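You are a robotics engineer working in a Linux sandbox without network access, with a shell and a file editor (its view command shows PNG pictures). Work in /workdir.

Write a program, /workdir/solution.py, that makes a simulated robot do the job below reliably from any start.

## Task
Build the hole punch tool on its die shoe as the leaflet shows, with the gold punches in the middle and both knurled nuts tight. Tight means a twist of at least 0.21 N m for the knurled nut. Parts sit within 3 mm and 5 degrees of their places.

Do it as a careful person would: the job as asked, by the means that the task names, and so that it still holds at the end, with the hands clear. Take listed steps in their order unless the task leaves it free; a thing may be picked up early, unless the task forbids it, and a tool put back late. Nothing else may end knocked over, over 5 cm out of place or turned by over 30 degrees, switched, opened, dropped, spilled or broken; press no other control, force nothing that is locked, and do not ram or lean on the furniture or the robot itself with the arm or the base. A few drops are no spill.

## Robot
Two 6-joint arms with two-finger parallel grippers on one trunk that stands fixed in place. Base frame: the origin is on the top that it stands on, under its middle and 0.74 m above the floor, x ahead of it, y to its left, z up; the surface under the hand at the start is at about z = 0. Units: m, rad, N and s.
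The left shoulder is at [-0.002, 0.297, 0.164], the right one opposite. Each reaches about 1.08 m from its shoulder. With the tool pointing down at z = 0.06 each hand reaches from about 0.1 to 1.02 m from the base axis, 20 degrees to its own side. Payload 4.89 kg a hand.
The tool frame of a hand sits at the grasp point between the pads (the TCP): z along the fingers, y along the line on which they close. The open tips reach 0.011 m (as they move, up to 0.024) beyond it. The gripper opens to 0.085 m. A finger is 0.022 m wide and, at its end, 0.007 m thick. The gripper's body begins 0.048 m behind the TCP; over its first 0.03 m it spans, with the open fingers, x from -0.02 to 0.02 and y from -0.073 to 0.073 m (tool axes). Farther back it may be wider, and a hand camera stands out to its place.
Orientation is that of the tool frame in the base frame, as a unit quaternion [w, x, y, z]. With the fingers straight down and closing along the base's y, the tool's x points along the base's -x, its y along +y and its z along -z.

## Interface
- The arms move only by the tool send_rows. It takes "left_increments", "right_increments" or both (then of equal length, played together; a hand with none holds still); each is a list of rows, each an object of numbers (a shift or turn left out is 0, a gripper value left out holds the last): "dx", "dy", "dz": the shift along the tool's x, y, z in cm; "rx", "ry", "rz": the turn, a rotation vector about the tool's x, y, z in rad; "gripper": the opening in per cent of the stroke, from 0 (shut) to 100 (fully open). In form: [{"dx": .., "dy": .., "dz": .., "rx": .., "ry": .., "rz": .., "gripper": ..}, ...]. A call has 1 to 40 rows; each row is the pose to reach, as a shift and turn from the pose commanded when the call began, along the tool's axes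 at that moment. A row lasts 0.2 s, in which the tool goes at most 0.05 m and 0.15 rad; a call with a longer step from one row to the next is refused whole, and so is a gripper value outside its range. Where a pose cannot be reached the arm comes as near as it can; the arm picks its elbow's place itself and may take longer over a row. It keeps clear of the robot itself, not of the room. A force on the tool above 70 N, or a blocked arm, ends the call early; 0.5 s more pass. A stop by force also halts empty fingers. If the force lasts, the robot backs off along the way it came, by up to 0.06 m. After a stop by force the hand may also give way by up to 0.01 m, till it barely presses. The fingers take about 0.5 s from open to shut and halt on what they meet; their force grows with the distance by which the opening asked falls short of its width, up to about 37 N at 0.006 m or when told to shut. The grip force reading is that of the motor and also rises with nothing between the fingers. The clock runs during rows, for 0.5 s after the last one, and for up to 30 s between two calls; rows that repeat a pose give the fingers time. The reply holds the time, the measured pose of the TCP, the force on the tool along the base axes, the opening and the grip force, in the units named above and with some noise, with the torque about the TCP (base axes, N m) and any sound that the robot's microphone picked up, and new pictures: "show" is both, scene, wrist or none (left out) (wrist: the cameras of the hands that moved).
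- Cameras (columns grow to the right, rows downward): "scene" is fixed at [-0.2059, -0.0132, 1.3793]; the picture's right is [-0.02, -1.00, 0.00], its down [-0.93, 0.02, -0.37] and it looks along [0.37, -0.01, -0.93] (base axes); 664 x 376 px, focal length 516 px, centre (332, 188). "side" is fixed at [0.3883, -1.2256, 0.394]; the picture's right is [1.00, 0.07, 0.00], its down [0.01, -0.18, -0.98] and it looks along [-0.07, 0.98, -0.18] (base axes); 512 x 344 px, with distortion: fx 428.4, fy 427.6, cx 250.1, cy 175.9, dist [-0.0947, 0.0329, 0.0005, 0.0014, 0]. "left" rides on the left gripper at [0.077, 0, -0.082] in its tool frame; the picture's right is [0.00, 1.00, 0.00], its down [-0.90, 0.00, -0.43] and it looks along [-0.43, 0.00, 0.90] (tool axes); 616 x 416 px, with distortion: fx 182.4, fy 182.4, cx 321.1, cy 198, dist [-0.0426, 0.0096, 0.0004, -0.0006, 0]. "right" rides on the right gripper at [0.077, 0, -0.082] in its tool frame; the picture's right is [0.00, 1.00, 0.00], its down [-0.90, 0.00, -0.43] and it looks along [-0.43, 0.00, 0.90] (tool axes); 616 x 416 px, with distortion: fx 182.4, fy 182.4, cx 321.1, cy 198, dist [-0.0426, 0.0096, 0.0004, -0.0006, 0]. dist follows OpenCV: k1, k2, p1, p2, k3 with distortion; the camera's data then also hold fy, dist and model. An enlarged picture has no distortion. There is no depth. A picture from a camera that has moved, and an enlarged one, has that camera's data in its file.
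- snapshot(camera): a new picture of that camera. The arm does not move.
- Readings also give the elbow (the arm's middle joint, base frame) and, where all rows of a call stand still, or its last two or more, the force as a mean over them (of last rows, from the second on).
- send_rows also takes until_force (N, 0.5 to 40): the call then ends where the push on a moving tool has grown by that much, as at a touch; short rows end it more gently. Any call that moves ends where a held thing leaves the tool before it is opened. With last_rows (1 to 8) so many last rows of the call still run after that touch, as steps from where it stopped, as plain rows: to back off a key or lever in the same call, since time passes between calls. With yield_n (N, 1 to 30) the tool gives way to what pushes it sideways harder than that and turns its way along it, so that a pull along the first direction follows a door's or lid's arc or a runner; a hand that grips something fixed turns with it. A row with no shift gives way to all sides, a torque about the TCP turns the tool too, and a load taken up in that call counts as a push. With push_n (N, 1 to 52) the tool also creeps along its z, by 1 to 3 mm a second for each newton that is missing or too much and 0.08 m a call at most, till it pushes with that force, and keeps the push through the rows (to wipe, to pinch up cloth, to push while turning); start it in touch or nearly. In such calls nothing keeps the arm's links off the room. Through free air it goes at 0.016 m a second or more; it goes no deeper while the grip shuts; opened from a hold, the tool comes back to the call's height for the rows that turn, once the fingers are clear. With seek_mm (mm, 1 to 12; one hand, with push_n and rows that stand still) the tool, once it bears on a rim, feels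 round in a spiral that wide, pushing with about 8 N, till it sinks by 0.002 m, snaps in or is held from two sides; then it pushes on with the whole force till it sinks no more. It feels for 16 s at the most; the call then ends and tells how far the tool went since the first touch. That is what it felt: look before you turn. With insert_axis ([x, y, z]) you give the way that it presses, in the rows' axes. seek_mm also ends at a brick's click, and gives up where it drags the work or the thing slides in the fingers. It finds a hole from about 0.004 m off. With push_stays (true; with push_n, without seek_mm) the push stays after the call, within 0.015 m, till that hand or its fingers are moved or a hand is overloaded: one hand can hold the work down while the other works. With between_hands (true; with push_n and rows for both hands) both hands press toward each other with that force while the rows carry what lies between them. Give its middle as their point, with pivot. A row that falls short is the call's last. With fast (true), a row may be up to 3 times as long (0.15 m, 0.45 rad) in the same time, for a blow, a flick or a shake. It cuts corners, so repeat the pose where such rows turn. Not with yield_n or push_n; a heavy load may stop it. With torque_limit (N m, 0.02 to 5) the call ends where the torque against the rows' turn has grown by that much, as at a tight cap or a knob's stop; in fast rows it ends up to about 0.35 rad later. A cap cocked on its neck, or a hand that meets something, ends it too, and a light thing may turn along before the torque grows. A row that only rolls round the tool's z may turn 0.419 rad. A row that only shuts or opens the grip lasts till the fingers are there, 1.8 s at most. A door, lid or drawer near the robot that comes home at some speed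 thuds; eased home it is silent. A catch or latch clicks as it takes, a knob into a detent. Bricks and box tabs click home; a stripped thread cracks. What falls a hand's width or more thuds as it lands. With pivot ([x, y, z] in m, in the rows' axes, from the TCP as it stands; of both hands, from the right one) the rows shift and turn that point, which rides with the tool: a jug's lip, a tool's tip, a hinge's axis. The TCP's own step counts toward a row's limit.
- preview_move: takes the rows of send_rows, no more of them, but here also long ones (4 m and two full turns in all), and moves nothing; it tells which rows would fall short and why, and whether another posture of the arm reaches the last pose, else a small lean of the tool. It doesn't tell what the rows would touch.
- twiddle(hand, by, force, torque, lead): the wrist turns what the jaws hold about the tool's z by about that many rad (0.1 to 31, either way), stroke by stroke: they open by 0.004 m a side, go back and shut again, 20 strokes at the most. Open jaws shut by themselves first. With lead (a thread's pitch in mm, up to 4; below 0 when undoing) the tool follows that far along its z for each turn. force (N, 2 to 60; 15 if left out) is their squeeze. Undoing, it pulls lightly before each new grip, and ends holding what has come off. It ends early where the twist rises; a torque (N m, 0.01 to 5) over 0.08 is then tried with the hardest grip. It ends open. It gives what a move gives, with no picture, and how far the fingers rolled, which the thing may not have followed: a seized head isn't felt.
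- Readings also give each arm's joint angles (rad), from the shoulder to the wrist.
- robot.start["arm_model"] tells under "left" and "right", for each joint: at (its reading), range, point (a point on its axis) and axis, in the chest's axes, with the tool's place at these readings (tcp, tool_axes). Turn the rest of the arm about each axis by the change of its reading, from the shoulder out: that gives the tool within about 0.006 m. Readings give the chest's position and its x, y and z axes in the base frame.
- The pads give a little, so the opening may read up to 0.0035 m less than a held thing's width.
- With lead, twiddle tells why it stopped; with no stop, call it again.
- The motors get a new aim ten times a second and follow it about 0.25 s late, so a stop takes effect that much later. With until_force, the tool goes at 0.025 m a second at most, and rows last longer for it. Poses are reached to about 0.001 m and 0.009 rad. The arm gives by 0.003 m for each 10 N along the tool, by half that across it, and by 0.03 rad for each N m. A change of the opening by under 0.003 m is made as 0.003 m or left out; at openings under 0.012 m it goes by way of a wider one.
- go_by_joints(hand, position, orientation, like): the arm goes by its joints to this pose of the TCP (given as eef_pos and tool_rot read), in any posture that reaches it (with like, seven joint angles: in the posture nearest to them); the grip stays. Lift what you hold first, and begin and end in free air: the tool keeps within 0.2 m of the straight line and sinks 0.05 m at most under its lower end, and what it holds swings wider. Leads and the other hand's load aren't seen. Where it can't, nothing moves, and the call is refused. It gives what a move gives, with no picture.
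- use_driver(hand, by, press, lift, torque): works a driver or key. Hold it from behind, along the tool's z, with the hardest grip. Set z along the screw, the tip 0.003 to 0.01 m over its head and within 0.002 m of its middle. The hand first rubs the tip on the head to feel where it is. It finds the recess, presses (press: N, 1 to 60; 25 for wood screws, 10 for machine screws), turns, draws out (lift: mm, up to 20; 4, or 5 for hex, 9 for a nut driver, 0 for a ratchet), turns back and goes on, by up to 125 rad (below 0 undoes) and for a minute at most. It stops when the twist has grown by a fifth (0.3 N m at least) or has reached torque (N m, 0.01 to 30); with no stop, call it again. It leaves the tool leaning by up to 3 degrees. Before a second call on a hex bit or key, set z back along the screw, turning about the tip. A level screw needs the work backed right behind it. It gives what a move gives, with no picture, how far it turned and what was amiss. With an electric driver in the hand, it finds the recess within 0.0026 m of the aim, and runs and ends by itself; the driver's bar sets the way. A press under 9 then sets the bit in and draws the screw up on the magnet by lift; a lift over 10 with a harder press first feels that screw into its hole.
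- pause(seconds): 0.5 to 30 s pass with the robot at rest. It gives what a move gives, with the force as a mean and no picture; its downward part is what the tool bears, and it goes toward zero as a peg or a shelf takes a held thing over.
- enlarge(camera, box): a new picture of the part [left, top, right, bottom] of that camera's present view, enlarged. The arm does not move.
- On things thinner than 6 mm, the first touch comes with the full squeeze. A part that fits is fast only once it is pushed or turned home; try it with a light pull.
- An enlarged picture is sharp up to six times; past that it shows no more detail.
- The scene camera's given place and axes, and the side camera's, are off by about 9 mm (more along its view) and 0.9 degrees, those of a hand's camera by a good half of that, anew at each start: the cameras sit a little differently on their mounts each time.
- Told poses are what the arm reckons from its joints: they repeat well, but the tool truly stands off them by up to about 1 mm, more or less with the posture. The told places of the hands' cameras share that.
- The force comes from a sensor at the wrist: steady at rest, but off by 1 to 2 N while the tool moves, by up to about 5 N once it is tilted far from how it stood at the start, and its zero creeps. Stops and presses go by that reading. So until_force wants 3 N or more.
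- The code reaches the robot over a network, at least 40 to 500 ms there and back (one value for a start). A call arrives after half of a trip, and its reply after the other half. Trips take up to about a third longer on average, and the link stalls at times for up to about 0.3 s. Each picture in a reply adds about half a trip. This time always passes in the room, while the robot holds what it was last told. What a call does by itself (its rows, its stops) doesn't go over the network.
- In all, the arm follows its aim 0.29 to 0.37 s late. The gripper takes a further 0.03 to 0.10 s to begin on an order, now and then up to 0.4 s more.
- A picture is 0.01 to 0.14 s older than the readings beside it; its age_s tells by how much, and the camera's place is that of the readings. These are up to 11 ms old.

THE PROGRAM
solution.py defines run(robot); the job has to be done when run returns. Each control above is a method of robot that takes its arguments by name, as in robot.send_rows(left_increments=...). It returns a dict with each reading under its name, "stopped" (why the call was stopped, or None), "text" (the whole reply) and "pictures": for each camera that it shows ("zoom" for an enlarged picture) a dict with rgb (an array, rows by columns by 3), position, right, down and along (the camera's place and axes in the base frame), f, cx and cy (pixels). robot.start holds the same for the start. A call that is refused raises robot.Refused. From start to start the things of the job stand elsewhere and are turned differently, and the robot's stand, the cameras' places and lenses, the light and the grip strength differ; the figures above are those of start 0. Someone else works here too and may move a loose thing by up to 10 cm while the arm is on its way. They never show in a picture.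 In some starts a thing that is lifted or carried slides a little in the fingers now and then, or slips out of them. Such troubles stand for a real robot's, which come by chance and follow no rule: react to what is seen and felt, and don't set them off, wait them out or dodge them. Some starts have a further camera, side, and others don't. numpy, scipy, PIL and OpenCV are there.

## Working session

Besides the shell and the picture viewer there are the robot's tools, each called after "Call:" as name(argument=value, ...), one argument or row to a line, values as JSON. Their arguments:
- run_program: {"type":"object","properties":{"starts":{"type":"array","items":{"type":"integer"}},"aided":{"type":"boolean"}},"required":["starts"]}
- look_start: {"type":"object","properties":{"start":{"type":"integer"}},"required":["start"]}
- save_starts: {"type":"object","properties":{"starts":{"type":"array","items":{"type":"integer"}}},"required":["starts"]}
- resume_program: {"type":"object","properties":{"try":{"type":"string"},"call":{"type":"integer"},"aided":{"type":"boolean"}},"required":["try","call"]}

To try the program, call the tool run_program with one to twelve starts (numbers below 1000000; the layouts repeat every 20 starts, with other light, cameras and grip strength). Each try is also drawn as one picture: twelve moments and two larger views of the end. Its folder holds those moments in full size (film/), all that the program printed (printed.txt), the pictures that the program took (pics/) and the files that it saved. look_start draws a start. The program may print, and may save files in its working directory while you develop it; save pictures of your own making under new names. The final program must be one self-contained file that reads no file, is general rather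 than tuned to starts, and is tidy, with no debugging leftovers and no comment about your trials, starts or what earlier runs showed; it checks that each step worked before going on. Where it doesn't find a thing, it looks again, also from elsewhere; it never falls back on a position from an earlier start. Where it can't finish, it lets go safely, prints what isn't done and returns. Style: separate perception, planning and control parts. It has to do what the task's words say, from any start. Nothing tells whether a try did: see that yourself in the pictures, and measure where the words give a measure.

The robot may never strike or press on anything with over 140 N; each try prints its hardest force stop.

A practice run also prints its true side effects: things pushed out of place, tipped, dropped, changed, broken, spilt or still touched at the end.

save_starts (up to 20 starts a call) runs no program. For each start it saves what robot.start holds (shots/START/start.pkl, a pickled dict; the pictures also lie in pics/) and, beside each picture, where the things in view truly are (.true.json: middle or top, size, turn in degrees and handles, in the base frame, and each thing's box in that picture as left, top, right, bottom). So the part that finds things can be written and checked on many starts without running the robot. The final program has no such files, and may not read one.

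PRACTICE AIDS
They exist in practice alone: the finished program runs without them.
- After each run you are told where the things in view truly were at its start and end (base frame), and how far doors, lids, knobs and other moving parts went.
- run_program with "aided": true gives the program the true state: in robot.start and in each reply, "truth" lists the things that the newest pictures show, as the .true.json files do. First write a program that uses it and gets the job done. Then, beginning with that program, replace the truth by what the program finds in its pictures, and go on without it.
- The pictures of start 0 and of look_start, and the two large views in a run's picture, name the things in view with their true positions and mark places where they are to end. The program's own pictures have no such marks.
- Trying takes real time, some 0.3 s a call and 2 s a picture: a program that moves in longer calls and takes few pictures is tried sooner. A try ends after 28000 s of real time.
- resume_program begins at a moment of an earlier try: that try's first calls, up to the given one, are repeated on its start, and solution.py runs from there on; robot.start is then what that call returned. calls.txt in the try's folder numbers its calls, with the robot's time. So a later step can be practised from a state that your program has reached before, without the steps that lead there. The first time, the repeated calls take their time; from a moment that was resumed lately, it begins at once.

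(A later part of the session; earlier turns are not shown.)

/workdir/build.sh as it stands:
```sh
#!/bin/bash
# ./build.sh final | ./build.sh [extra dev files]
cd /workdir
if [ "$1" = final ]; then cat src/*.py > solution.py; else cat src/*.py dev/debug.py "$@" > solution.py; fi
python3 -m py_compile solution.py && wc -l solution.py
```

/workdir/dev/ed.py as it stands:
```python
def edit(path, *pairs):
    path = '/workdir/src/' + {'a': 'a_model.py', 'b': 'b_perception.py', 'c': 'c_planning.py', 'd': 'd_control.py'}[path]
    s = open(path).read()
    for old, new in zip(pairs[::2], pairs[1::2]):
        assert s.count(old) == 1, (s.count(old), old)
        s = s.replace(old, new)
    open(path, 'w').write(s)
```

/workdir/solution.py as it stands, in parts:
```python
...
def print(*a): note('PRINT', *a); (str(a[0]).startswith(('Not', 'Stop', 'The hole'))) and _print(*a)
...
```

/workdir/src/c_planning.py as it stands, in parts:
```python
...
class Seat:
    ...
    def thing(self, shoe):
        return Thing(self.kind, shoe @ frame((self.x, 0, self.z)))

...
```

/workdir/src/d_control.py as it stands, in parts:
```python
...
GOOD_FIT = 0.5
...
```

```bash
cd /workdir; sed -n 301,600p src/d_control.py; cat dev/inject.py; cat dev/debug.py
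```

```text
            views.append(self.arm.look(room))
        return views

    def examine(self, blob, kind):
        """Looks at a blob from several sides; returns the part that it is, if it is one, in a list."""
        arm = self.use(self.arms_for(blob.at_height(0.02))[0])
        room = np.vstack([blob.at_height(z) + CUBE * (0.01 + max(kind.size) / 2) for z in (0.01, 0.07)])
        views = self.look_round(blob.at_height(0.02), room)
        blobs = same_blobs(blob, views, kind, self.bench.known(arm))
        thing = solve_pose(blobs, views, kind, self.bench.boxes(arm)) if blobs else None
        return [thing] if thing and thing.quality > 0.38 else []

    def search(self, view, kind):
        """Examines the blobs in a wide picture till no part of this kind is missing."""
        bench, things = self.bench, []
        for blob in find_blobs(view, kind, bench.known(self.arm))[:4]:
            if sum(thing.quality > 0.58 for thing in things) < bench.missing(kind):
                things += self.examine(blob, kind)
        for thing in sorted(things, key=lambda thing: -thing.quality):
            others = [other for other in bench.loose if other.kind is kind]
            if bench.missing(kind) > 0 and all(norm(thing.middle - other.middle) > 0.008 for other in others):
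                bench.loose.append(thing)

    def find_missing(self, needed):
        """Looks for the parts that aren't where they were laid out; for the kind needed now, from all round."""
        bench, arms = self.bench, self.arms_for(self.arm.base)
        for lookouts in itertools.zip_longest(*map(self.lookouts, arms)):
            for arm, lookout in zip(arms, lookouts):
                kinds = [kind for kind in dict.fromkeys(seat.kind for seat in bench.open) if bench.missing(kind) > 0
                         and (kind is needed or lookout is arm.home)]
                if kinds and lookout is not None:
                    self.use(arm)
                    view = self.overlook(lookout)
                    for kind in kinds:
                        self.search(view, kind)
            if bench.missing(needed) <= 0:
                return

    # ---- handling a part

    def confirm(self, thing):
        """Refines the place of a thing from a close picture; returns how far off it was."""
        arm = self.arm
        seen = refit_flat(arm.look(thing.surroundings(0.015)), thing, self.bench.boxes(arm, thing))
        if seen.quality < 0.35:
            raise Setback("it is not where it was")
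        change, off = seen.pose @ inv(thing.pose), norm(seen.middle - thing.middle)
        thing.pose = seen.pose
        return change, off

    def pick(self, thing, grasp):
        """Grips a part and lifts it; the part is looked at again till the last moment."""
        arm = self.arm
        self.failed.append(grasp.tool)
        self.travel(raised(grasp.tool, HOVER), grasp.opening)
        change, off = self.confirm(thing)
        if off > 0.005:
            raise Setback("it has been moved")
        tool = change @ grasp.tool
        arm.settle(raised(tool, HOVER))
        if arm.feel(tool, 6, 0.005):
            raise Setback("the fingers met something")
        if self.confirm(thing)[1] > 0.003:
            raise Setback("it has been moved")
        arm.grip(0)
        if abs(arm.width - grasp.width + 0.001) > 0.003:
            arm.grip(grasp.opening)
            raise Setback("the fingers did not close on it")
        self.failed.pop()
        self.bench.loose.remove(thing)
        arm.grasp = grasp
        arm.rise(0.045, step=0.015)
        self.check_grasp()

    def check_grasp(self):
        """Measures how the part sits in the fingers, where it may have slid."""
        arm, grasp = self.arm, self.arm.grasp
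        view = arm.look(Thing(grasp.kind, arm.pose @ grasp.held).surroundings(0.008))
        thing = Thing(grasp.kind, view.tool @ grasp.held)
        if grasp.kind.round:
            seen = refit([view], thing, [0, 0, 0.005, 0, 0, 0], self.bench.boxes(arm), thing.pose)
        else:
            seen = refit([view], thing, [0.005, 0.001, 0.005, 0.01, 0.1, 0.01], self.bench.boxes(arm), view.tool)
        if seen.quality > 0.4:
            grasp.held = inv(view.tool) @ seen.pose

    def bring(self, place, height):
        """Carries the held part to this height over a place."""
        arm = self.arm
        self.travel(raised(arm.grasp.tool_for(place), height + 0.006))
        self.check_grasp()
        arm.settle(raised(arm.grasp.tool_for(place), height))

    def let_go(self):
        arm = self.arm
        arm.grip(arm.width + (min(0.012, arm.grasp.opening - arm.grasp.width) if arm.grasp else 0.004))
        arm.rise(HOVER)

    def set_aside(self, place):
        """Sets the held part down on the table."""
        arm, kind = self.arm, self.arm.grasp.kind
        self.bring(place, 0.012)
        arm.feel(raised(arm.grasp.tool_for(place), -0.006), 4)
        self.let_go()
        return Thing(kind, place).on_table

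    def shove(self, thing, start, end):
        """Pushes a part along with the shut fingers."""
        arm = self.arm
        self.travel(raised(start, HOVER), 0)
        arm.settle(raised(start, HOVER))
        if arm.feel(start, 6, 0.005):
            raise Setback("the fingers met something")
        self.bench.loose.remove(thing)
        arm.feel(end, 12, 0.005)
        arm.move(shifted(arm.aim, unit(start[:3, 3] - end[:3, 3]) * 0.003))
        arm.rise(HOVER)
        self.take_stock(thing.kind)

    def insert(self, place, depth):
        """Lowers the held part into its place, of which it first meets the guide this much higher."""
        arm, kind = self.arm, self.arm.grasp.kind
        final, before = arm.grasp.tool_for(place), np.inf
        for _ in range(6):
            arm.feel(at_height(arm.aim, final[2, 3] - 0.004), 6 if kind.round else 10)
            left, sideways = arm.pose[2, 3] - final[2, 3], arm.force * [1, 1, 0]
            entered, progress = left < depth - 0.004, left < before - 0.0005
            if left < 0.0015 or (entered and not progress):
                return
            if progress and norm(sideways) > 1.5:
                arm.move(shifted(arm.aim, unit(sideways) * 0.0007))
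            elif not entered and (kind.round or not progress):
                arm.seek()
                if arm.pose[2, 3] - final[2, 3] < 0.0015:
                    return
            before = left
        raise Setback("it does not go in")

    def tighten(self, final):
        """Screws down the nut between the fingers; final is the tool's pose when the nut is home."""
        arm = self.arm
        for torque in NUT_TORQUES:
            left = arm.pose[2, 3] - final[2, 3]
            if left < -0.003 or arm.width < NUT.size[0] / 2:
                break
            if arm.twist(left + 0.001, torque) and arm.pose[2, 3] - final[2, 3] < 0.006:
                return
        raise Setback("it did not come tight")

    def verify(self, seat):
        """Checks that the part is on its seat: in one picture or, if that leaves a doubt, from several sides."""
        thing, boxes = seat.thing(self.arm.shoe), self.bench.boxes(self.arm)
        room = thing.surroundings(0.015)
        if not (in_place([self.arm.look(room)], thing, boxes)
                or in_place(self.look_round(thing.middle, room), thing, boxes)):
            raise Setback("it is not seen on its seat")
        self.bench.fill(seat)

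    def mount(self, place, seat):
        """Brings the held part onto its seat."""
        arm, depth = self.arm, seat.entry - place[2, 3]
        self.bring(place, depth + 0.005)
        if seat.kind is NUT:
            final = arm.grasp.tool_for(place)
            if not (arm.feel(raised(final, 0.002), 6) and (arm.seek() or arm.seek())):
                raise Setback("it did not find the stud")
            self.tighten(final)
        else:
            self.insert(place, depth)
        self.let_go()
        self.verify(seat)

    def retighten(self, thing, seat):
        """Goes on with a nut that is on its stud already."""
        arm = self.arm
        grasp = next(self.planner(arm, thing).grasps(thing, 0, 0.02), None)
        if grasp is None:
            raise Setback("the fingers can't get at it")
        final = grasp.turned_to(seat.thing(arm.shoe).pose, tool_angles(grasp.tool)[0]) @ inv(grasp.held)
        self.travel(at_height(final, grasp.tool[2, 3] + HOVER), grasp.opening)
        arm.settle(at_height(final, grasp.tool[2, 3] + HOVER))
        if arm.feel(at_height(final, grasp.tool[2, 3]), 6, 0.005):
            raise Setback("the fingers met something")
        self.bench.loose.remove(thing)
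        self.tighten(final)
        self.let_go()
        self.verify(seat)

    # ---- the job

    def advance(self, seat):
        """Takes one step toward filling a seat, with the part that was found last."""
        bench, kind = self.bench, seat.kind
        if bench.missing(kind) > 0:
            self.find_missing(kind)
        things = [thing for thing in reversed(bench.loose) if thing.kind is kind]
        if not things:
            raise DeadEnd(f"the {seat.label} was not found")
        for thing, other in itertools.product(things, bench.open):
            if other.kind is kind and other.holds(thing, self.arm.shoe):
                if kind is NUT:
                    return self.retighten(thing, other)
                bench.loose.remove(thing)
                return bench.fill(other)
        for thing in things:
            for arm in self.arms_for(thing.middle):
                move = self.planner(self.use(arm), thing).move(thing, seat, arm.shoe)
                if move:
                    self.pick(thing, move.grasp)
                    if move.seat:
                        return self.mount(move.place, seat)
                    aside = self.set_aside(move.place)
                    return bench.loose.append(aside) if aside.tilt < 0.1 else None
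        for thing in things:
            for arm in self.arms_for(thing.middle):
                push = self.planner(self.use(arm), thing).shove(thing, seat, arm.shoe)
                if push:
                    return self.shove(thing, *push)
        bench.loose = [thing for thing in bench.loose if thing not in things]
        raise Setback("the fingers can't get at it")

    def free_hand(self):
        """Puts down what the working arm holds and takes the hand up."""
        arm = self.arm
        if arm.grasp:
            arm.feel(raised(arm.aim, 0.05), 15, 0.005)
            place = self.planner(arm).put_aside(arm.grasp)
            if place is not None:
                self.set_aside(place)
                return
            arm.feel(at_height(arm.aim, 0), 4, 0.005)
        self.let_go()

    def recover(self, kind):
        for _ in range(3):
            try:
                self.free_hand()
                self.take_stock(kind)
                return
            except Setback as setback:
                print(f"While recovering: {setback}")
                if not self.arm.grasp:
                    self.arm.unwind()

    def prepare(self):
        """Takes the arms home and surveys the table; the leaflet is measured again once the cameras are known."""
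        for arm in self.arms:
            arm.move(at_height(arm.aim, max(arm.aim[2, 3], arm.home[2, 3])), arm.home, opening=STROKE)
        self.bench.leaflet = find_leaflet([arm.look() for arm in self.arms])
        for arm in self.arms:
            self.measure_shoe(self.use(arm))
            self.take_stock()
        self.bench.leaflet = find_leaflet([arm.look() for arm in self.arms])

    def build(self):
        self.prepare()
        steps = Counter()
        while self.bench.open:
            seat = self.bench.open[0]
            steps[seat] += 1
            if steps[seat] > STEPS_PER_SEAT:
                raise DeadEnd(f"the {seat.label} could not be fitted")
            try:
                self.advance(seat)
            except Setback as setback:
                print(f"The {seat.label}: {setback}")
                self.recover(seat.kind)

    def finish(self):
        if self.arm.grasp:
            self.free_hand()
        self.park()


def run(robot):
    job = Job(robot)
    for part in (job.build, job.finish):
        try:
            part()
        except (Setback, DeadEnd, robot.Refused) as reason:
            print(f"Stopped: {reason}")
    if job.bench.open:
        print("Not done:", ", ".join(seat.label for seat in job.bench.open))
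    else:
        print("The hole punch tool is built and both nuts are tight.")

# ---- practice experiment: open the fingers during some carries, to exercise the recovery code
PROB = {'spring': 0.35, 'gold punch': 0.35, 'black punch': 0.45, 'nut': 0.45, 'die plate': 0.2, 'guide plate': 0.2, 'head plate': 0.2}
DONE, RNG = set(), []
_travel = Job.travel
def _travel2(job, goal, opening=None):
    arm = job.arm
    if not RNG: RNG.append(np.random.default_rng(int(arm.robot.start['pictures']['left']['rgb'].astype(int).sum()) + globals().get('SALT', 0)))
    seat = job.bench.open[0] if job.bench.open else None
    if arm.grasp and CTX and CTX[-1] == 'bring' and seat not in DONE:
        DONE.add(seat)
        u, f = RNG[0].random(2)
        if u < PROB[arm.grasp.kind.name]:
            poses = [arm.aim]
            for w in job.planner(arm).way(arm.aim, goal, arm.body): poses += between(poses[-1], w, 0.035, 0.13)
            poses = poses[1:] + poses[-1:] * 3
            k = int(f * (len(poses) - 3))
            rows = arm.rows(poses[:k + 3]); lst = rows[arm.hand + '_increments']
            for r in lst[k:]: r['gripper'] = min(100.0, 100 * (arm.width + 0.008) / STROKE)
            note('INJ drop', arm.grasp.kind.name, 'at', poses[k][:3, 3] * 1000)
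            arm.grasp = None
            arm.take(arm.robot.send_rows(**rows), poses[k + 2]); arm.grip(0)
            raise Setback('dropped on purpose')
    return _travel(job, goal, opening)
Job.travel = _travel2


# ---- development only
import pickle, traceback, time as _time
np.set_printoptions(suppress=True, linewidth=200, precision=1)
KEPT, LINES, CTX, JOB = [], [], [], []
INJECT = {}
def note(*a): LINES.append(' '.join(('%.2f' % x if isinstance(x, float) else str(x)) for x in a))
def brief(t): return 'None' if t is None else f'{t.kind.name} {t.middle * 1000} tilt {np.degrees(t.tilt):.0f} yaw {np.degrees(yaw_of(t.pose)):.0f} q {t.quality:.2f}'
def wrap(owner, name, after=None, before=None):
    inner = owner[name] if isinstance(owner, dict) else getattr(owner, name)
    def outer(*a, **k):
        if before: before(*a, **k)
        CTX.append(name)
        try: r = inner(*a, **k)
        finally: CTX.pop()
        if after: after(r, *a, **k)
        return r
    if isinstance(owner, dict): owner[name] = outer
    else: setattr(owner, name, outer)
def _look(view, arm, points=None):
    view.index = len(KEPT)
    KEPT.append(dict(tag=CTX[-1] if CTX else '', hand=arm.hand, rgb=cv2.imencode('.jpg', view.rgb.astype(np.uint8), [1, 97, cv2.IMWRITE_JPEG_SAMPLING_FACTOR, cv2.IMWRITE_JPEG_SAMPLING_FACTOR_444])[1], f=view.focal, cx=view.centre[0], cy=view.centre[1], tool=view.tool,
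                     opening=arm.width, mount=arm.mount, table=arm.table, shoe=arm.shoe, kind=None, poses=[], line=len(LINES),
                     known=[(c, b.pose, b.half) for c, b in JOB[0].bench.known(arm)]))
def _refit(r, views, thing, spread, *a, **k):
    if 'solve_pose' in CTX: return
    if 'find_standing' in CTX:
        KEPT[views[0].index].setdefault('things', []).append((r.kind.name, r.pose, r.quality)); return
    KEPT[views[0].index].update(kind=r.kind.name, poses=[thing.pose, r.pose])
    note('    #%d' % views[0].index, CTX[-1], 'shift', (r.middle - thing.middle) * 1000, 'turn', turn_of(r.pose @ inv(thing.pose)) * 1000, 'q', float(r.quality))
def _solve(r, blobs, views, kind, boxes):
    for v in views: KEPT[v.index].update(kind=kind.name, poses=[r.pose])
    note('    #%d' % views[0].index, 'solved', len(blobs), 'of', len(views), brief(r))
def _take(arm, r, aim=None):
    if r['stopped'] or r.get('heard'):
        text = str(r['stopped']); text = text[text.find('):') + 2:] if '):' in text else text
        note('      stop', CTX[-1] if CTX else '', text[:48], '|', r.get('heard', ''), np.array(r[arm.hand + '_eef_pos']) * 1000, np.array(r[arm.hand + '_contact_force']), 'w %.1f' % (r[arm.hand + '_width'] * 1000))
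def _move(m, planner, thing, *a):
    if 'shove' in CTX: return
    if m is None: return note('  NO MOVE', brief(thing))
    g = m.grasp
    note('  move', brief(thing), '| grasp', np.degrees(tool_angles(g.tool)), 'w %.0f/%.0f' % (g.width * 1000, g.opening * 1000), '| to', 'seat' if m.seat else 'table', Thing(g.kind, m.place).middle * 1000, np.degrees(tool_angles(g.tool_for(m.place))))
G = globals()
wrap(Job, '__init__', lambda r, job, robot: JOB.append(job))
wrap(Arm, 'look', _look)
wrap(Arm, 'take', before=_take)
wrap(Arm, 'twist', lambda r, arm, d, t: note('    twist %.1f' % (d * 1000), t, r, 'rolled', arm.reading.get('fingers rolled'), arm.pose[:3, 3] * 1000))
wrap(Arm, 'seek', lambda r, arm: note('    seek', r, arm.pose[:3, 3] * 1000, [l[-28:] for l in arm.reading['text'].split('\n') if 'first touch' in l], float(arm.reading['clock']), '' if r else arm.reading['stopped']))
wrap(Arm, 'grip', lambda r, arm, o: o == 0 and note('    gripped %.1f' % (arm.width * 1000), arm.force, arm.reading[arm.hand + '_grip_force']))
wrap(Arm, 'feel', lambda r, arm, *a: arm.grasp and JOB[0].place is not None and note('    left', (arm.pose - arm.grasp.tool_for(JOB[0].place))[:3, 3] * 1000, r))
Job.place = None
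wrap(Job, 'bring', before=lambda job, place, h: setattr(job, 'place', place))
wrap(G, 'refit', _refit); wrap(G, 'find_standing'); wrap(G, 'solve_pose', _solve)
wrap(G, 'calibrate', lambda r, *a, **k: note('shoe', r[1][:2, 3] * 1000, float(np.degrees(yaw_of(r[1]))), float(r[2])))
wrap(G, 'find_blobs', lambda r, v, kind, known: CTX[-1] == 'search' and note('    #%d' % v.index, 'blobs', kind.name, [(b.at_height(0.01)[:2] * 1000).round().tolist() for b in r]))
wrap(Planner, 'move', _move)
for n in ('confirm', 'check_grasp', 'verify', 'examine', 'overlook', 'search', 'measure_shoe', 'insert'): wrap(Job, n)
wrap(Job, 'take_stock', lambda r, job, *a: [note('  stock', brief(t)) for t in job.bench.loose if t.middle[1] * job.arm.side > -0.03])
wrap(Job, 'advance', before=lambda job, seat: note(seat.label, float(max(a.reading['clock'] for a in job.arms)), 'cpu', _time.process_time()))
_print = print
def print(*a): note('PRINT', *a); (str(a[0]).startswith(('Not', 'Stop', 'The hole'))) and _print(*a)
_run = run
def run(robot):
    try: _run(robot)
    except Exception: note(traceback.format_exc()); _print(traceback.format_exc()[-150:])
    finally:
        pickle.dump(KEPT, open('kept.pkl', 'wb')); open('notes.txt', 'w').write('\n'.join(LINES) + '\n')
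wrap(Planner, 'shove', lambda r, p, *a: note('  SHOVE', None if r is None else (r[0][:3, 3] * 1000, r[1][:3, 3] * 1000, np.degrees(tool_angles(r[0])))))
wrap(Arm, 'unwind', lambda r, arm: note('PRINT unwind', arm.pose[:3, 3] * 1000))
```

```bash
cd /workdir/dev && python3 - <<'E'
from ed import edit
edit('d', "        if seen.quality < 0.35:\n", "        if seen.quality < (FAIR_FIT if thing.kind.round else GOOD_FIT):\n",
 "GOOD_FIT = 0.5\n", "GOOD_FIT, FAIR_FIT = 0.5, 0.35\n")
E
cd /workdir; cp -r src /tmp/src_033; ./build.sh final
```

```text
1712 solution.py
```

```bash
cd /workdir; ./build.sh dev/inject.py
```

```text
1807 solution.py
```

Call:
run_program(
  starts=[111,114,117,118,119],
)

```text
start 111: the program ran to its end; ended at 1289 s after 608 calls; force stops 0; side effects: none; picture: runs/033_start111/film.png
truly, at the start (base frame, m): black die plate middle [0.26, 0.205, 0.006], turned -75.0 degrees; silver guide plate middle [0.348, 0.247, 0.006], turned -95.0 degrees; blue head plate middle [0.431, 0.225, 0.005], turned -91.0 degrees; thin black punch middle [0.365, -0.173, 0.024], turned -65.0 degrees; thick gold punch middle [0.395, -0.239, 0.024], turned -65.0 degrees; thick gold punch middle [0.35, -0.141, 0.024], turned -65.0 degrees; thin black punch middle [0.38, -0.206, 0.024], turned -65.0 degrees; red die spring middle [0.241, -0.096, 0.023], turned -70.0 degrees; red die spring middle [0.266, -0.163, 0.023], turned -70.0 degrees; knurled nut middle [0.191, -0.115, 0.017], turned -70.0 degrees; knurled nut middle [0.216, -0.182, 0.017], turned -70.0 degrees; leaflet middle [0.582, 0.065, 0.133], turned -85.0 degrees; punch block middle [0.373, -0.19, 0.015], turned -65.0 degrees
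truly, at the end (base frame, m): black die plate middle [0.33, 0.02, 0.026], turned -90.0 degrees; silver guide plate middle [0.33, 0.02, 0.056], turned -90.0 degrees; blue head plate middle [0.33, 0.019, 0.082], turned -90.0 degrees; thin black punch middle [0.33, 0.048, 0.056], turned 106.0 degrees; thick gold punch middle [0.33, 0.011, 0.056], turned -73.0 degrees; thick gold punch middle [0.33, 0.029, 0.056], turned 2.0 degrees; thin black punch middle [0.331, -0.009, 0.056], turned -65.0 degrees; red die spring middle [0.331, -0.042, 0.035], turned -68.0 degrees; red die spring middle [0.33, 0.081, 0.035], turned -68.0 degrees; knurled nut middle [0.33, 0.082, 0.095], turned -101.0 degrees; knurled nut middle [0.33, -0.042, 0.095], turned -91.0 degrees; punch block middle [0.373, -0.19, 0.015], turned -65.0 degrees; parts board middle [0.229, -0.139, 0.011], turned -70.0 degrees; leaflet middle [0.582, 0.065, 0.133], turned -85.0 degrees
The hole punch tool is built and both nuts are tight.

start 114: the program ran to its end; ended at 1379 s after 1007 calls; force stops 0; side effects: none; picture: runs/033_start114/film.png
truly, at the start (base frame, m): black die plate middle [0.203, 0.184, 0.006], turned -77.0 degrees; silver guide plate middle [0.303, 0.234, 0.006], turned -72.0 degrees; blue head plate middle [0.397, 0.297, 0.005], turned -88.0 degrees; thin black punch middle [0.377, -0.244, 0.024], turned -79.0 degrees; thick gold punch middle [0.391, -0.315, 0.024], turned -79.0 degrees; thick gold punch middle [0.37, -0.209, 0.024], turned -79.0 degrees; thin black punch middle [0.384, -0.279, 0.024], turned -79.0 degrees; red die spring middle [0.277, -0.182, 0.023], turned -122.0 degrees; red die spring middle [0.239, -0.242, 0.023], turned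 -122.0 degrees; knurled nut middle [0.232, -0.153, 0.017], turned -122.0 degrees; knurled nut middle [0.193, -0.214, 0.017], turned -122.0 degrees; leaflet middle [0.56, 0.019, 0.133], turned -87.0 degrees; punch block middle [0.38, -0.262, 0.015], turned -79.0 degrees
truly, at the end (base frame, m): black die plate middle [0.33, 0.02, 0.026], turned -90.0 degrees; silver guide plate middle [0.33, 0.02, 0.056], turned -90.0 degrees; blue head plate middle [0.329, 0.019, 0.082], turned 90.0 degrees; thin black punch middle [0.33, 0.048, 0.056], turned 14.0 degrees; thick gold punch middle [0.33, 0.01, 0.056], turned -78.0 degrees; thick gold punch middle [0.331, 0.03, 0.056], turned -75.0 degrees; thin black punch middle [0.33, -0.008, 0.056], turned -61.0 degrees; red die spring middle [0.329, 0.081, 0.035], turned -73.0 degrees; red die spring middle [0.33, -0.043, 0.035], turned -144.0 degrees; knurled nut middle [0.33, -0.042, 0.095], turned -153.0 degrees; knurled nut middle [0.33, 0.082, 0.095], turned -116.0 degrees; punch block middle [0.381, -0.262, 0.015], turned -79.0 degrees; parts board middle [0.236, -0.201, 0.011], turned -121.0 degrees; leaflet middle [0.56, 0.019, 0.133], turned -87.0 degrees
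The hole punch tool is built and both nuts are tight.

start 117: the program ran to its end; ended at 1665 s after 816 calls; force stops 0; side effects: none; picture: runs/033_start117/film.png
truly, at the start (base frame, m): black die plate middle [0.204, 0.232, 0.006], turned -115.0 degrees; silver guide plate middle [0.292, 0.288, 0.006], turned -93.0 degrees; blue head plate middle [0.442, 0.231, 0.005], turned -90.0 degrees; thin black punch middle [0.434, -0.192, 0.024], turned -105.0 degrees; thick gold punch middle [0.415, -0.262, 0.024], turned -105.0 degrees; thick gold punch middle [0.443, -0.157, 0.024], turned -105.0 degrees; thin black punch middle [0.425, -0.227, 0.024], turned -105.0 degrees; red die spring middle [0.269, -0.185, 0.023], turned -81.0 degrees; red die spring middle [0.28, -0.256, 0.023], turned -81.0 degrees; knurled nut middle [0.215, -0.194, 0.017], turned -81.0 degrees; knurled nut middle [0.226, -0.265, 0.017], turned -81.0 degrees; leaflet middle [0.594, 0.0, 0.133], turned -88.0 degrees; punch block middle [0.429, -0.21, 0.015], turned -105.0 degrees
truly, at the end (base frame, m): black die plate middle [0.33, 0.02, 0.026], turned -90.0 degrees; silver guide plate middle [0.33, 0.02, 0.056], turned -90.0 degrees; blue head plate middle [0.33, 0.019, 0.082], turned -90.0 degrees; thin black punch middle [0.33, 0.049, 0.056], turned 74.0 degrees; thick gold punch middle [0.329, 0.011, 0.056], turned -158.0 degrees; thick gold punch middle [0.33, 0.03, 0.056], turned -95.0 degrees; thin black punch middle [0.33, -0.008, 0.056], turned 44.0 degrees; red die spring middle [0.33, -0.042, 0.035], turned -80.0 degrees; red die spring middle [0.33, 0.082, 0.035], turned -80.0 degrees; knurled nut middle [0.33, 0.082, 0.095], turned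 -125.0 degrees; knurled nut middle [0.33, -0.042, 0.095], turned -68.0 degrees; punch block middle [0.437, -0.212, 0.015], turned -99.0 degrees; parts board middle [0.248, -0.225, 0.011], turned -81.0 degrees; leaflet middle [0.594, 0.0, 0.133], turned -88.0 degrees
The hole punch tool is built and both nuts are tight.

start 118: the program ran to its end; ended at 1094 s after 529 calls; force stops 0; side effects: none; picture: runs/033_start118/film.png
truly, at the start (base frame, m): black die plate middle [0.25, 0.293, 0.006], turned -94.0 degrees; silver guide plate middle [0.201, 0.126, 0.006], turned -112.0 degrees; blue head plate middle [0.345, 0.22, 0.005], turned -101.0 degrees; thin black punch middle [0.431, -0.199, 0.024], turned -103.0 degrees; thick gold punch middle [0.414, -0.269, 0.024], turned -103.0 degrees; thick gold punch middle [0.439, -0.164, 0.024], turned -103.0 degrees; thin black punch middle [0.423, -0.234, 0.024], turned -103.0 degrees; red die spring middle [0.315, -0.158, 0.023], turned -99.0 degrees; red die spring middle [0.304, -0.229, 0.023], turned -99.0 degrees; knurled nut middle [0.261, -0.15, 0.017], turned -99.0 degrees; knurled nut middle [0.251, -0.221, 0.017], turned -99.0 degrees; leaflet middle [0.626, 0.055, 0.133], turned -79.0 degrees; punch block middle [0.427, -0.217, 0.015], turned -103.0 degrees
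truly, at the end (base frame, m): black die plate middle [0.33, 0.02, 0.026], turned -90.0 degrees; silver guide plate middle [0.33, 0.02, 0.056], turned -90.0 degrees; blue head plate middle [0.33, 0.02, 0.082], turned -90.0 degrees; thin black punch middle [0.331, 0.048, 0.056], turned -105.0 degrees; thick gold punch middle [0.33, 0.011, 0.056], turned -151.0 degrees; thick gold punch middle [0.33, 0.03, 0.056], turned 15.0 degrees; thin black punch middle [0.331, -0.009, 0.056], turned -44.0 degrees; red die spring middle [0.331, 0.082, 0.035], turned -100.0 degrees; red die spring middle [0.33, -0.042, 0.035], turned 112.0 degrees; knurled nut middle [0.33, 0.082, 0.095], turned -141.0 degrees; knurled nut middle [0.33, -0.042, 0.095], turned -126.0 degrees; punch block middle [0.427, -0.217, 0.015], turned -103.0 degrees; parts board middle [0.283, -0.19, 0.011], turned -99.0 degrees; leaflet middle [0.626, 0.055, 0.133], turned -79.0 degrees
The hole punch tool is built and both nuts are tight.

start 119: the program ran to its end; ended at 1174 s after 476 calls; force stops 0; side effects: none; picture: runs/033_start119/film.png
truly, at the start (base frame, m): black die plate middle [0.181, 0.159, 0.006], turned -59.0 degrees; silver guide plate middle [0.304, 0.303, 0.006], turned -116.0 degrees; blue head plate middle [0.452, 0.144, 0.005], turned -117.0 degrees; thin black punch middle [0.47, -0.215, 0.024], turned -89.0 degrees; thick gold punch middle [0.471, -0.287, 0.024], turned -89.0 degrees; thick gold punch middle [0.47, -0.179, 0.024], turned -89.0 degrees; thin black punch middle [0.471, -0.251, 0.024], turned -89.0 degrees; red die spring middle [0.32, -0.18, 0.023], turned -119.0 degrees; red die spring middle [0.285, -0.243, 0.023], turned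 -119.0 degrees; knurled nut middle [0.273, -0.154, 0.017], turned -119.0 degrees; knurled nut middle [0.238, -0.216, 0.017], turned -119.0 degrees; leaflet middle [0.625, 0.102, 0.133], turned -89.0 degrees; punch block middle [0.47, -0.233, 0.015], turned -89.0 degrees
truly, at the end (base frame, m): black die plate middle [0.33, 0.02, 0.026], turned -90.0 degrees; silver guide plate middle [0.33, 0.02, 0.056], turned -90.0 degrees; blue head plate middle [0.33, 0.02, 0.082], turned -90.0 degrees; thin black punch middle [0.33, 0.048, 0.056], turned -84.0 degrees; thick gold punch middle [0.33, 0.01, 0.056], turned -89.0 degrees; thick gold punch middle [0.33, 0.029, 0.056], turned -89.0 degrees; thin black punch middle [0.33, -0.009, 0.056], turned -89.0 degrees; red die spring middle [0.33, -0.042, 0.035], turned -112.0 degrees; red die spring middle [0.33, 0.082, 0.035], turned -99.0 degrees; knurled nut middle [0.33, -0.042, 0.095], turned 72.0 degrees; knurled nut middle [0.33, 0.082, 0.095], turned -139.0 degrees; parts board middle [0.279, -0.201, 0.011], turned -120.0 degrees; punch block middle [0.47, -0.233, 0.015], turned -90.0 degrees; leaflet middle [0.625, 0.102, 0.133], turned -89.0 degrees
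The hole punch tool is built and both nuts are tight.
```

```bash
cd /workdir; python3 dev/stat.py 033 | grep -v "on purpose" | awk '!s[$0]++' | cut -c1-170 | head -70
```

```text
033_start111 OK grip 24.80 seeks 3
 INJ drop guide plate at [337.8 117.6 140.3]
 #42 solved 3 of 3 guide plate [367.7 173.6   6. ] tilt 0 yaw -67 q 0.92
 INJ drop gold punch at [338.  -49.3 165.9]
 #57 solved 3 of 3 gold punch [ 341.3 -105.5    6.2] tilt 83 yaw -131 q 0.83
 NO MOVE gold punch [ 341.3 -105.5    6.2] tilt 83 yaw -131 q 0.83
  right gold punch #64 verify [ 0.3 -0.   3.1] q 0.8
  right gold punch #65 verify [ 0.2  0.5 -0.2] q 0.51
 SHOVE (array([375.5, -93.5,  27. ]), array([ 342.5, -105.1,   27. ]), array([109.3,   0. ,  -0. ]))
 #72 solved 3 of 3 gold punch [ 317.7 -113.     6.3] tilt 84 yaw 151 q 0.83
 NO MOVE gold punch [ 317.7 -113.     6.3] tilt 84 yaw 151 q 0.83
 SHOVE None
 PRINT The left gold punch: the fingers can't get at it
 #77 solved 3 of 3 gold punch [ 317.5 -113.1    6.2] tilt 83 yaw -115 q 0.76
  | grasp [18.9 0. -0. ] w 14/38 | to table [ 440. -120. 7.6] [90. -7. 0.]
 INJ drop gold punch at [ 319.2 -118.9   71.2]
 #87 solved 3 of 3 gold punch [ 336.9 -106.8    6.3] tilt 83 yaw -156 q 0.74
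 NO MOVE gold punch [ 336.9 -106.8    6.3] tilt 83 yaw -156 q 0.74
 SHOVE (array([371.1, -95. ,  27. ]), array([ 338. , -106.4,   27. ]), array([109.,   0.,  -0.]))
 #94 solved 3 of 3 gold punch [ 313.5 -114.7    6.3] tilt 84 yaw 173 q 0.85
  | grasp [ 18.7 -28.6 0. ] w 14/38 | to seat [329.9 30. 68. ] [135. 54.9 -0. ]
 INJ drop black punch at [329.8  49.  124.7]
 #114 solved 3 of 3 black punch [326.6  61.5  68.8] tilt 88 yaw 1 q 0.21
 #117 solved 2 of 3 black punch [366.7  83.8  93.7] tilt 34 yaw 75 q 0.22
 #121 solved 2 of 3 black punch [500.  167.5  43.5] tilt 66 yaw 106 q 0.00
 #124 solved 3 of 3 black punch [330.3  48.8  82. ] tilt 180 yaw -174 q 0.64
  | grasp [-90. 0. -0.] w 5/29 | to table [340. 180. 20.] [-90. 0. -0.]
 PRINT The left black punch: the fingers did not close on it
 #131 solved 2 of 3 black punch [498.9 176.7  49.4] tilt 151 yaw 74 q 0.00
 #134 solved 3 of 3 black punch [330.4  48.9  82. ] tilt 180 yaw -178 q 0.65
  | grasp [-90. 11.5 -0. ] w 14/38 | to table [340. 180. 20.] [-90. 11.5 -0. ]
  left black punch #140 check_grasp [ 0.   0.  -0.3] q 0.17
 #142 solved 3 of 3 black punch [377.8 221.   55.3] tilt 0 yaw 1 q 0.08
 #145 solved 3 of 3 black punch [340.7 167.8   7.1] tilt 90 yaw -175 q 0.73
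  | grasp [-89.5 -37.2 -0. ] w 14/38 | to seat [330.4 49. 68. ] [90. 53.1 -0. ]
  left black punch #152 verify [ 0.  -0.1  1.7] q 0.5
 INJ drop nut at [309.9  54.5 135.1]
 #170 solved 3 of 3 nut [174.2  31.6   8.5] tilt 0 yaw -37 q 0.82
033_start114 OK grip 44.80 seeks 2
 INJ drop spring at [330.3 -40.3 149.7]
 #34 solved 3 of 3 spring [ 291.2 -148.2   20.5] tilt 86 yaw -62 q 0.68
  | grasp [69. 0. 4.4] w 30/54 | to table [ 400. -120. 11.6] [90. 0. -0.]
 #42 solved 3 of 3 spring [ 400.6 -120.1   11.9] tilt 88 yaw -69 q 0.75
  | grasp [ -0. -37.2 0. ] w 24/48 | to table [240. -60. 19.3] [-45. 54.5 0. ]
  right spring #49 confirm [-3.3  4.1  0. ] q 0.56
 PRINT The right spring: it has been moved
 #54 solved 3 of 3 spring [236.7 -56.4  14.2] tilt 0 yaw 8 q 0.83
 INJ drop black punch at [ 356.2 -113.8  165.2]
 #94 solved 3 of 3 black punch [431.1 -63.9   7. ] tilt 90 yaw 178 q 0.81
 NO MOVE black punch [431.1 -63.9   7. ] tilt 90 yaw 178 q 0.81
 SHOVE (array([432.6, -27.9,  27. ]), array([ 428.6, -122.9,   27. ]), array([-2.4,  0. , -0. ]))
 #101 solved 3 of 3 black punch [ 428.2 -148.8    7. ] tilt 90 yaw 180 q 0.77
 NO MOVE black punch [ 428.2 -148.8    7. ] tilt 90 yaw 180 q 0.77
 SHOVE (array([ 429.2, -112.8,   27. ]), array([ 428.2, -147.8,   27. ]), array([-1.6,  0. , -0. ]))
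 #108 solved 3 of 3 black punch [ 427.8 -174.1    6.9] tilt 89 yaw -179 q 0.77
 NO MOVE black punch [ 427.8 -174.1    6.9] tilt 89 yaw -179 q 0.77
 SHOVE (array([ 428.5, -138.1,   27. ]), array([ 427.8, -173.1,   27. ]), array([-1.2,  0. , -0. ]))
 #115 solved 3 of 3 black punch [ 427.2 -198.9    7. ] tilt 90 yaw -1 q 0.81
 NO MOVE black punch [ 427.2 -198.9    7. ] tilt 90 yaw -1 q 0.81
 SHOVE (array([ 427.8, -162.9,   27. ]), array([ 427.2, -197.9,   27. ]), array([-0.9,  0. , -0. ]))
 #122 solved 3 of 3 black punch [ 427.2 -223.7    7. ] tilt 90 yaw -3 q 0.79
 NO MOVE black punch [ 427.2 -223.7    7. ] tilt 90 yaw -3 q 0.79
  | grasp [-90.4 -11.5 -0. ] w 14/20 | to table [320. 180. 7.] [ 45. -11.2 -0. ]
  left black punch #128 check_grasp [1.8 1.8 0. ] q 0.26
 #130 solved 2 of 3 black punch [352.  271.9 111.8] tilt 93 yaw -66 q 0.13
 #133 solved 3 of 3 black punch [327.7 186.6   7. ] tilt 90 yaw 140 q 0.66
  | grasp [-135.4 -37.2 -0. ] w 14/38 | to seat [329.7 48.6 68. ] [90. 52.9 -0. ]
  left black punch #136 confirm [-0.7 -0.7  0. ] q 0.54
  left black punch #137 confirm [-1.3 -1.1  0. ] q 0.5
 INJ drop nut at [ 271.1 -108.1  146.4]
```

```bash
cd /workdir; grep -n -E "INJ|PRINT|SHOVE|stock punch block|NO MOVE|move |solved" runs/033_start117/notes.txt | cut -c1-200 | head -70
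```

```text
8:  stock punch block [ 429.  -211.2   15. ] tilt 0 yaw -105 q 0.99
19:  move die plate [202.7 231.2   6. ] tilt 0 yaw -114 q 0.99 | grasp [-114.3   20.1   -0. ] w 50/74 | to seat [329.3  20.5  26. ] [-89.9  20.1   0. ]
24:PRINT The die plate: it slipped out of the fingers
29:    #26 solved 3 of 3 die plate [201.5 232.3   6. ] tilt 0 yaw -115 q 0.74
30:  move die plate [201.5 232.3   6. ] tilt 0 yaw -115 q 0.74 | grasp [-114.7   20.1   -0. ] w 50/74 | to seat [329.3  20.5  26. ] [-89.9  20.1  -0. ]
40:  move spring [ 268.1 -186.1   23. ] tilt 0 yaw 0 q 0.71 | grasp [90.  0. -0.] w 24/48 | to seat [329.8 -41.6  35. ] [90.  0. -0.]
50:  move spring [ 279.4 -257.3   23. ] tilt 0 yaw 0 q 0.73 | grasp [90.  0. -0.] w 24/48 | to seat [330.1  82.4  35. ] [90.  0. -0.]
60:  move guide plate [290.7 286.7   6. ] tilt 0 yaw -93 q 0.97 | grasp [-92.9  11.5  -0. ] w 44/68 | to seat [329.3  20.5  56. ] [-89.9  11.5  -0. ]
70:  move gold punch [ 415.7 -262.7   24. ] tilt 0 yaw 0 q 0.84 | grasp [90.  0. -0.] w 14/38 | to seat [329.9  10.9  56. ] [90.  0. -0.]
75:INJ drop gold punch at [358.3 -79.8 165.7]
78:PRINT The right gold punch: dropped on purpose
79:  stock punch block [ 429.1 -211.1   15. ] tilt 0 yaw -105 q 0.94
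88:    #56 solved 3 of 3 gold punch [ 343.9 -106.6    6.2] tilt 83 yaw 71 q 0.62
89:  move gold punch [ 343.9 -106.6    6.2] tilt 83 yaw 71 q 0.62 | grasp [72.  0. -0.] w 8/32 | to table [ 360. -140.    7.] [-45.    6.8  -0. ]
100:    #65 solved 3 of 3 gold punch [ 359.1 -139.1    6.6] tilt 82 yaw -1 q 0.56
101:  move gold punch [ 359.1 -139.1    6.6] tilt 82 yaw -1 q 0.56 | grasp [134.8 -28.6  -0. ] w 14/38 | to seat [329.9  10.9  68. ] [45.  53.2  0. ]
111:  move gold punch [ 443.5 -158.1   24. ] tilt 0 yaw 0 q 0.91 | grasp [90.  0. -0.] w 14/38 | to seat [330.   29.9  56. ] [90.  0. -0.]
116:INJ drop gold punch at [ 410.7 -103.4  144.9]
118:PRINT The left gold punch: dropped on purpose
119:  stock punch block [ 429.2 -211.    15. ] tilt 0 yaw -105 q 0.98
127:    #80 solved 3 of 3 gold punch [381.6 -47.6   6.3] tilt 84 yaw -53 q 0.76
128:  NO MOVE gold punch [381.6 -47.6   6.3] tilt 84 yaw -53 q 0.76
129:  NO MOVE gold punch [381.6 -47.6   6.3] tilt 84 yaw -53 q 0.76
130:  SHOVE (array([383.8, -84.7,  29.3]), array([395.3, -51.7,  29.3]), array([-19.1,  20.1,   0. ]))
131:  stock punch block [ 429.2 -211.    15. ] tilt 0 yaw -105 q 0.94
139:    #87 solved 3 of 3 gold punch [389.2 -17.8   6.3] tilt 84 yaw -44 q 0.80
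140:  move gold punch [389.2 -17.8   6.3] tilt 84 yaw -44 q 0.80 | grasp [-42.5  28.6  -0. ] w 14/26 | to seat [330.   29.9  68. ] [ 90. -55.  -0.]
145:PRINT The left gold punch: it slipped out of the fingers
146:  stock punch block [ 429.1 -211.    15. ] tilt 0 yaw -105 q 0.97
154:    #96 solved 3 of 3 gold punch [389.1  -9.8   6.3] tilt 84 yaw -8 q 0.87
155:  move gold punch [389.1  -9.8   6.3] tilt 84 yaw -8 q 0.87 | grasp [-41.5  28.6  -0. ] w 14/26 | to seat [330.   29.9  68. ] [ 90. -55.   0.]
165:  move black punch [ 425.1 -227.7   24. ] tilt 0 yaw 0 q 0.78 | grasp [90.  0. -0.] w 14/38 | to seat [329.9  -8.1  56. ] [90.  0. -0.]
170:INJ drop black punch at [ 383.9 -132.8  164.7]
173:PRINT The right black punch: dropped on purpose
174:  stock punch block [ 429.2 -210.8   15. ] tilt 0 yaw -105 q 0.99
181:    #111 solved 2 of 3 black punch [514.  100.9  40.9] tilt 90 yaw 45 q 0.00
182:    #114 solved 3 of 3 black punch [ 383.  -128.1   20. ] tilt 180 yaw 179 q 0.84
183:  move black punch [ 383.  -128.1   20. ] tilt 180 yaw 179 q 0.84 | grasp [ 90.  -37.2  -0. ] w 14/38 | to table [420.  -80.   16.2] [90.  52.8  0. ]
193:    #122 solved 3 of 3 black punch [485.6 144.3  58.9] tilt 0 yaw -0 q 0.12
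194:    #125 solved 3 of 3 black punch [420.6 -80.5   7. ] tilt 90 yaw 179 q 0.82
195:  move black punch [420.6 -80.5   7. ] tilt 90 yaw 179 q 0.82 | grasp [ 90.2 -37.2  -0. ] w 14/38 | to seat [329.9  -8.1  68. ] [-90.   52.8   0. ]
198:PRINT The right black punch: it is not where it was
199:  stock punch block [ 429.3 -211.2   15. ] tilt 0 yaw -105 q 0.99
206:    #134 solved 3 of 3 black punch [508.7 117.1  57.6] tilt 180 yaw 180 q 0.36
207:    #137 solved 3 of 3 black punch [420.7 -80.7   7. ] tilt 90 yaw 176 q 0.83
208:  move black punch [420.7 -80.7   7. ] tilt 90 yaw 176 q 0.83 | grasp [-90.   37.2  -0. ] w 14/38 | to seat [329.9  -8.1  68. ] [ 90.  -52.9  -0. ]
218:  move black punch [ 434.4 -193.1   24. ] tilt 0 yaw 0 q 0.84 | grasp [90.  0. -0.] w 14/38 | to seat [330.   48.9  56. ] [90.  0. -0.]
223:INJ drop black punch at [330.   48.9 145.4]
225:PRINT The left black punch: dropped on purpose
226:  stock punch block [ 429.5 -211.1   15. ] tilt 0 yaw -105 q 0.99
232:    #155 solved 3 of 3 black punch [343.8  28.9  69. ] tilt 90 yaw 22 q 0.66
233:  NO MOVE black punch [343.8  28.9  69. ] tilt 90 yaw 22 q 0.66
234:  NO MOVE black punch [343.8  28.9  69. ] tilt 90 yaw 22 q 0.66
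235:  SHOVE (array([354.3,  68.4,  91.3]), array([362.3,  34.3,  91.3]), array([13.1, 20.1, -0. ]))
239:    #160 solved 3 of 3 black punch [347.1   5.2  69.2] tilt 91 yaw -12 q 0.83
240:  NO MOVE black punch [347.1   5.2  69.2] tilt 91 yaw -12 q 0.83
241:  NO MOVE black punch [347.1   5.2  69.2] tilt 91 yaw -12 q 0.83
242:  SHOVE (array([349.2, -22.5,  91.3]), array([346.5,  12.4,  91.3]), array([-85.5, -20.1,  -0. ]))
246:    #165 solved 3 of 3 black punch [343.6  36.9  68.8] tilt 88 yaw 156 q 0.58
247:  move black punch [343.6  36.9  68.8] tilt 88 yaw 156 q 0.58 | grasp [-84.6 -37.2  -0. ] w 14/38 | to seat [329.2  49.   62. ] [90.  51.2 -0. ]
257:  move head plate [441.7 230.3   5. ] tilt 0 yaw -90 q 0.96 | grasp [-90.1   0.   -0. ] w 36/48 | to seat [329.3  20.5  81. ] [-89.9   0.   -0. ]
267:  move nut [ 215.3 -193.9   16.5] tilt 0 yaw 0 q 0.62 | grasp [90.  0. -0.] w 30/54 | to seat [329.8 -41.6  94.5] [90.  0. -0.]
272:INJ drop nut at [329.8 -41.6 145.2]
275:PRINT The right nut: dropped on purpose
276:  stock punch block [ 436.  -212.8   15. ] tilt 0 yaw -99 q 0.92
281:    #185 solved 3 of 3 nut [ 391.6 -274.9   14.8] tilt 90 yaw -60 q 0.63
282:  NO MOVE nut [ 391.6 -274.9   14.8] tilt 90 yaw -60 q 0.63
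283:  NO MOVE nut [ 391.6 -274.9   14.8] tilt 90 yaw -60 q 0.63
284:  move nut [ 225.7 -265.5   16.5] tilt 0 yaw 0 q 0.70 | grasp [60.  11.5 -0. ] w 30/54 | to table [ 360.  -160.     8.5] [90.  11.5  0. ]
293:  move nut [ 360.  -160.     8.5] tilt 0 yaw 30 q 1.00 | grasp [90.  0. -0.] w 30/54 | to seat [329.8 -41.6  94.5] [90.  0. -0.]
```

```bash
cd /workdir; ./build.sh final; awk 'length>120 {print FILENAME": "FNR": "length}' src/*.py; python3 - <<'E'
import ast,re,collections
src=open('solution.py').read()
t=ast.parse(src)
names=collections.Counter(re.findall(r'[A-Za-z_]\w*',src))
for n in ast.walk(t):
    if isinstance(n,(ast.FunctionDef,ast.ClassDef)) and names[n.name]<2: print('unused def',n.name)
    if isinstance(n,ast.Assign):
        for x in ast.walk(n):
            if isinstance(x,ast.Name) and isinstance(x.ctx,ast.Store) and names[x.id]<2: print('unused',x.id)
    if isinstance(n,(ast.Import,ast.ImportFrom)):
        for a in n.names:
            if names[a.asname or a.name]<2: print('unused import',a.name)
for f in ast.walk(t):
    if isinstance(f,ast.FunctionDef):
        st={x.id for x in ast.walk(f) if isinstance(x,ast.Name) and isinstance(x.ctx,ast.Store)}|{a.arg for a in f.args.args}
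        ld={x.id for x in ast.walk(f) if isinstance(x,ast.Name) and isinstance(x.ctx,ast.Load)}
        if st-ld-{'_','self'}: print(f.name, st-ld-{'_','self'})
E
grep -n -B3 "^# =====" solution.py | head -60; python3 -c "import pyflakes" ; python3 -c "import pycodestyle"; ls shots | head -30
```

```text
1712 solution.py
src/c_planning.py: 239: 121
src/d_control.py: 110: 124
src/d_control.py: 249: 126
src/d_control.py: 259: 127
unused def run
15-import numpy as np
16-from scipy.spatial.transform import Rotation
17-
18:# =============================================================================
19-# Geometry and the shapes of the things
20:# =============================================================================
--
314-    return [Box(frame(middle), np.full(3, half)) for middle, half in zip(middles, [0.045] * 6 + [0.06])]
315-
316-
317:# =============================================================================
318-# Perception
319:# =============================================================================
--
800-    return *poses(values), support
801-
802-
803:# =============================================================================
804-# Planning
805:# =============================================================================
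--
1125-                    found.append(tool)
1126-                    break
1127-        return found
1128:# =============================================================================
1129-# Control
1130:# =============================================================================
0
1
10
11
12
13
14
15
16
17
18
19
2
3
4
5
6
7
8
9Traceback (most recent call last):
  File "<string>", line 1, in <module>
    import pyflakes
ModuleNotFoundError: No module named 'pyflakes'
Traceback (most recent call last):
  File "<string>", line 1, in <module>
    import pycodestyle
ModuleNotFoundError: No module named 'pycodestyle'
```

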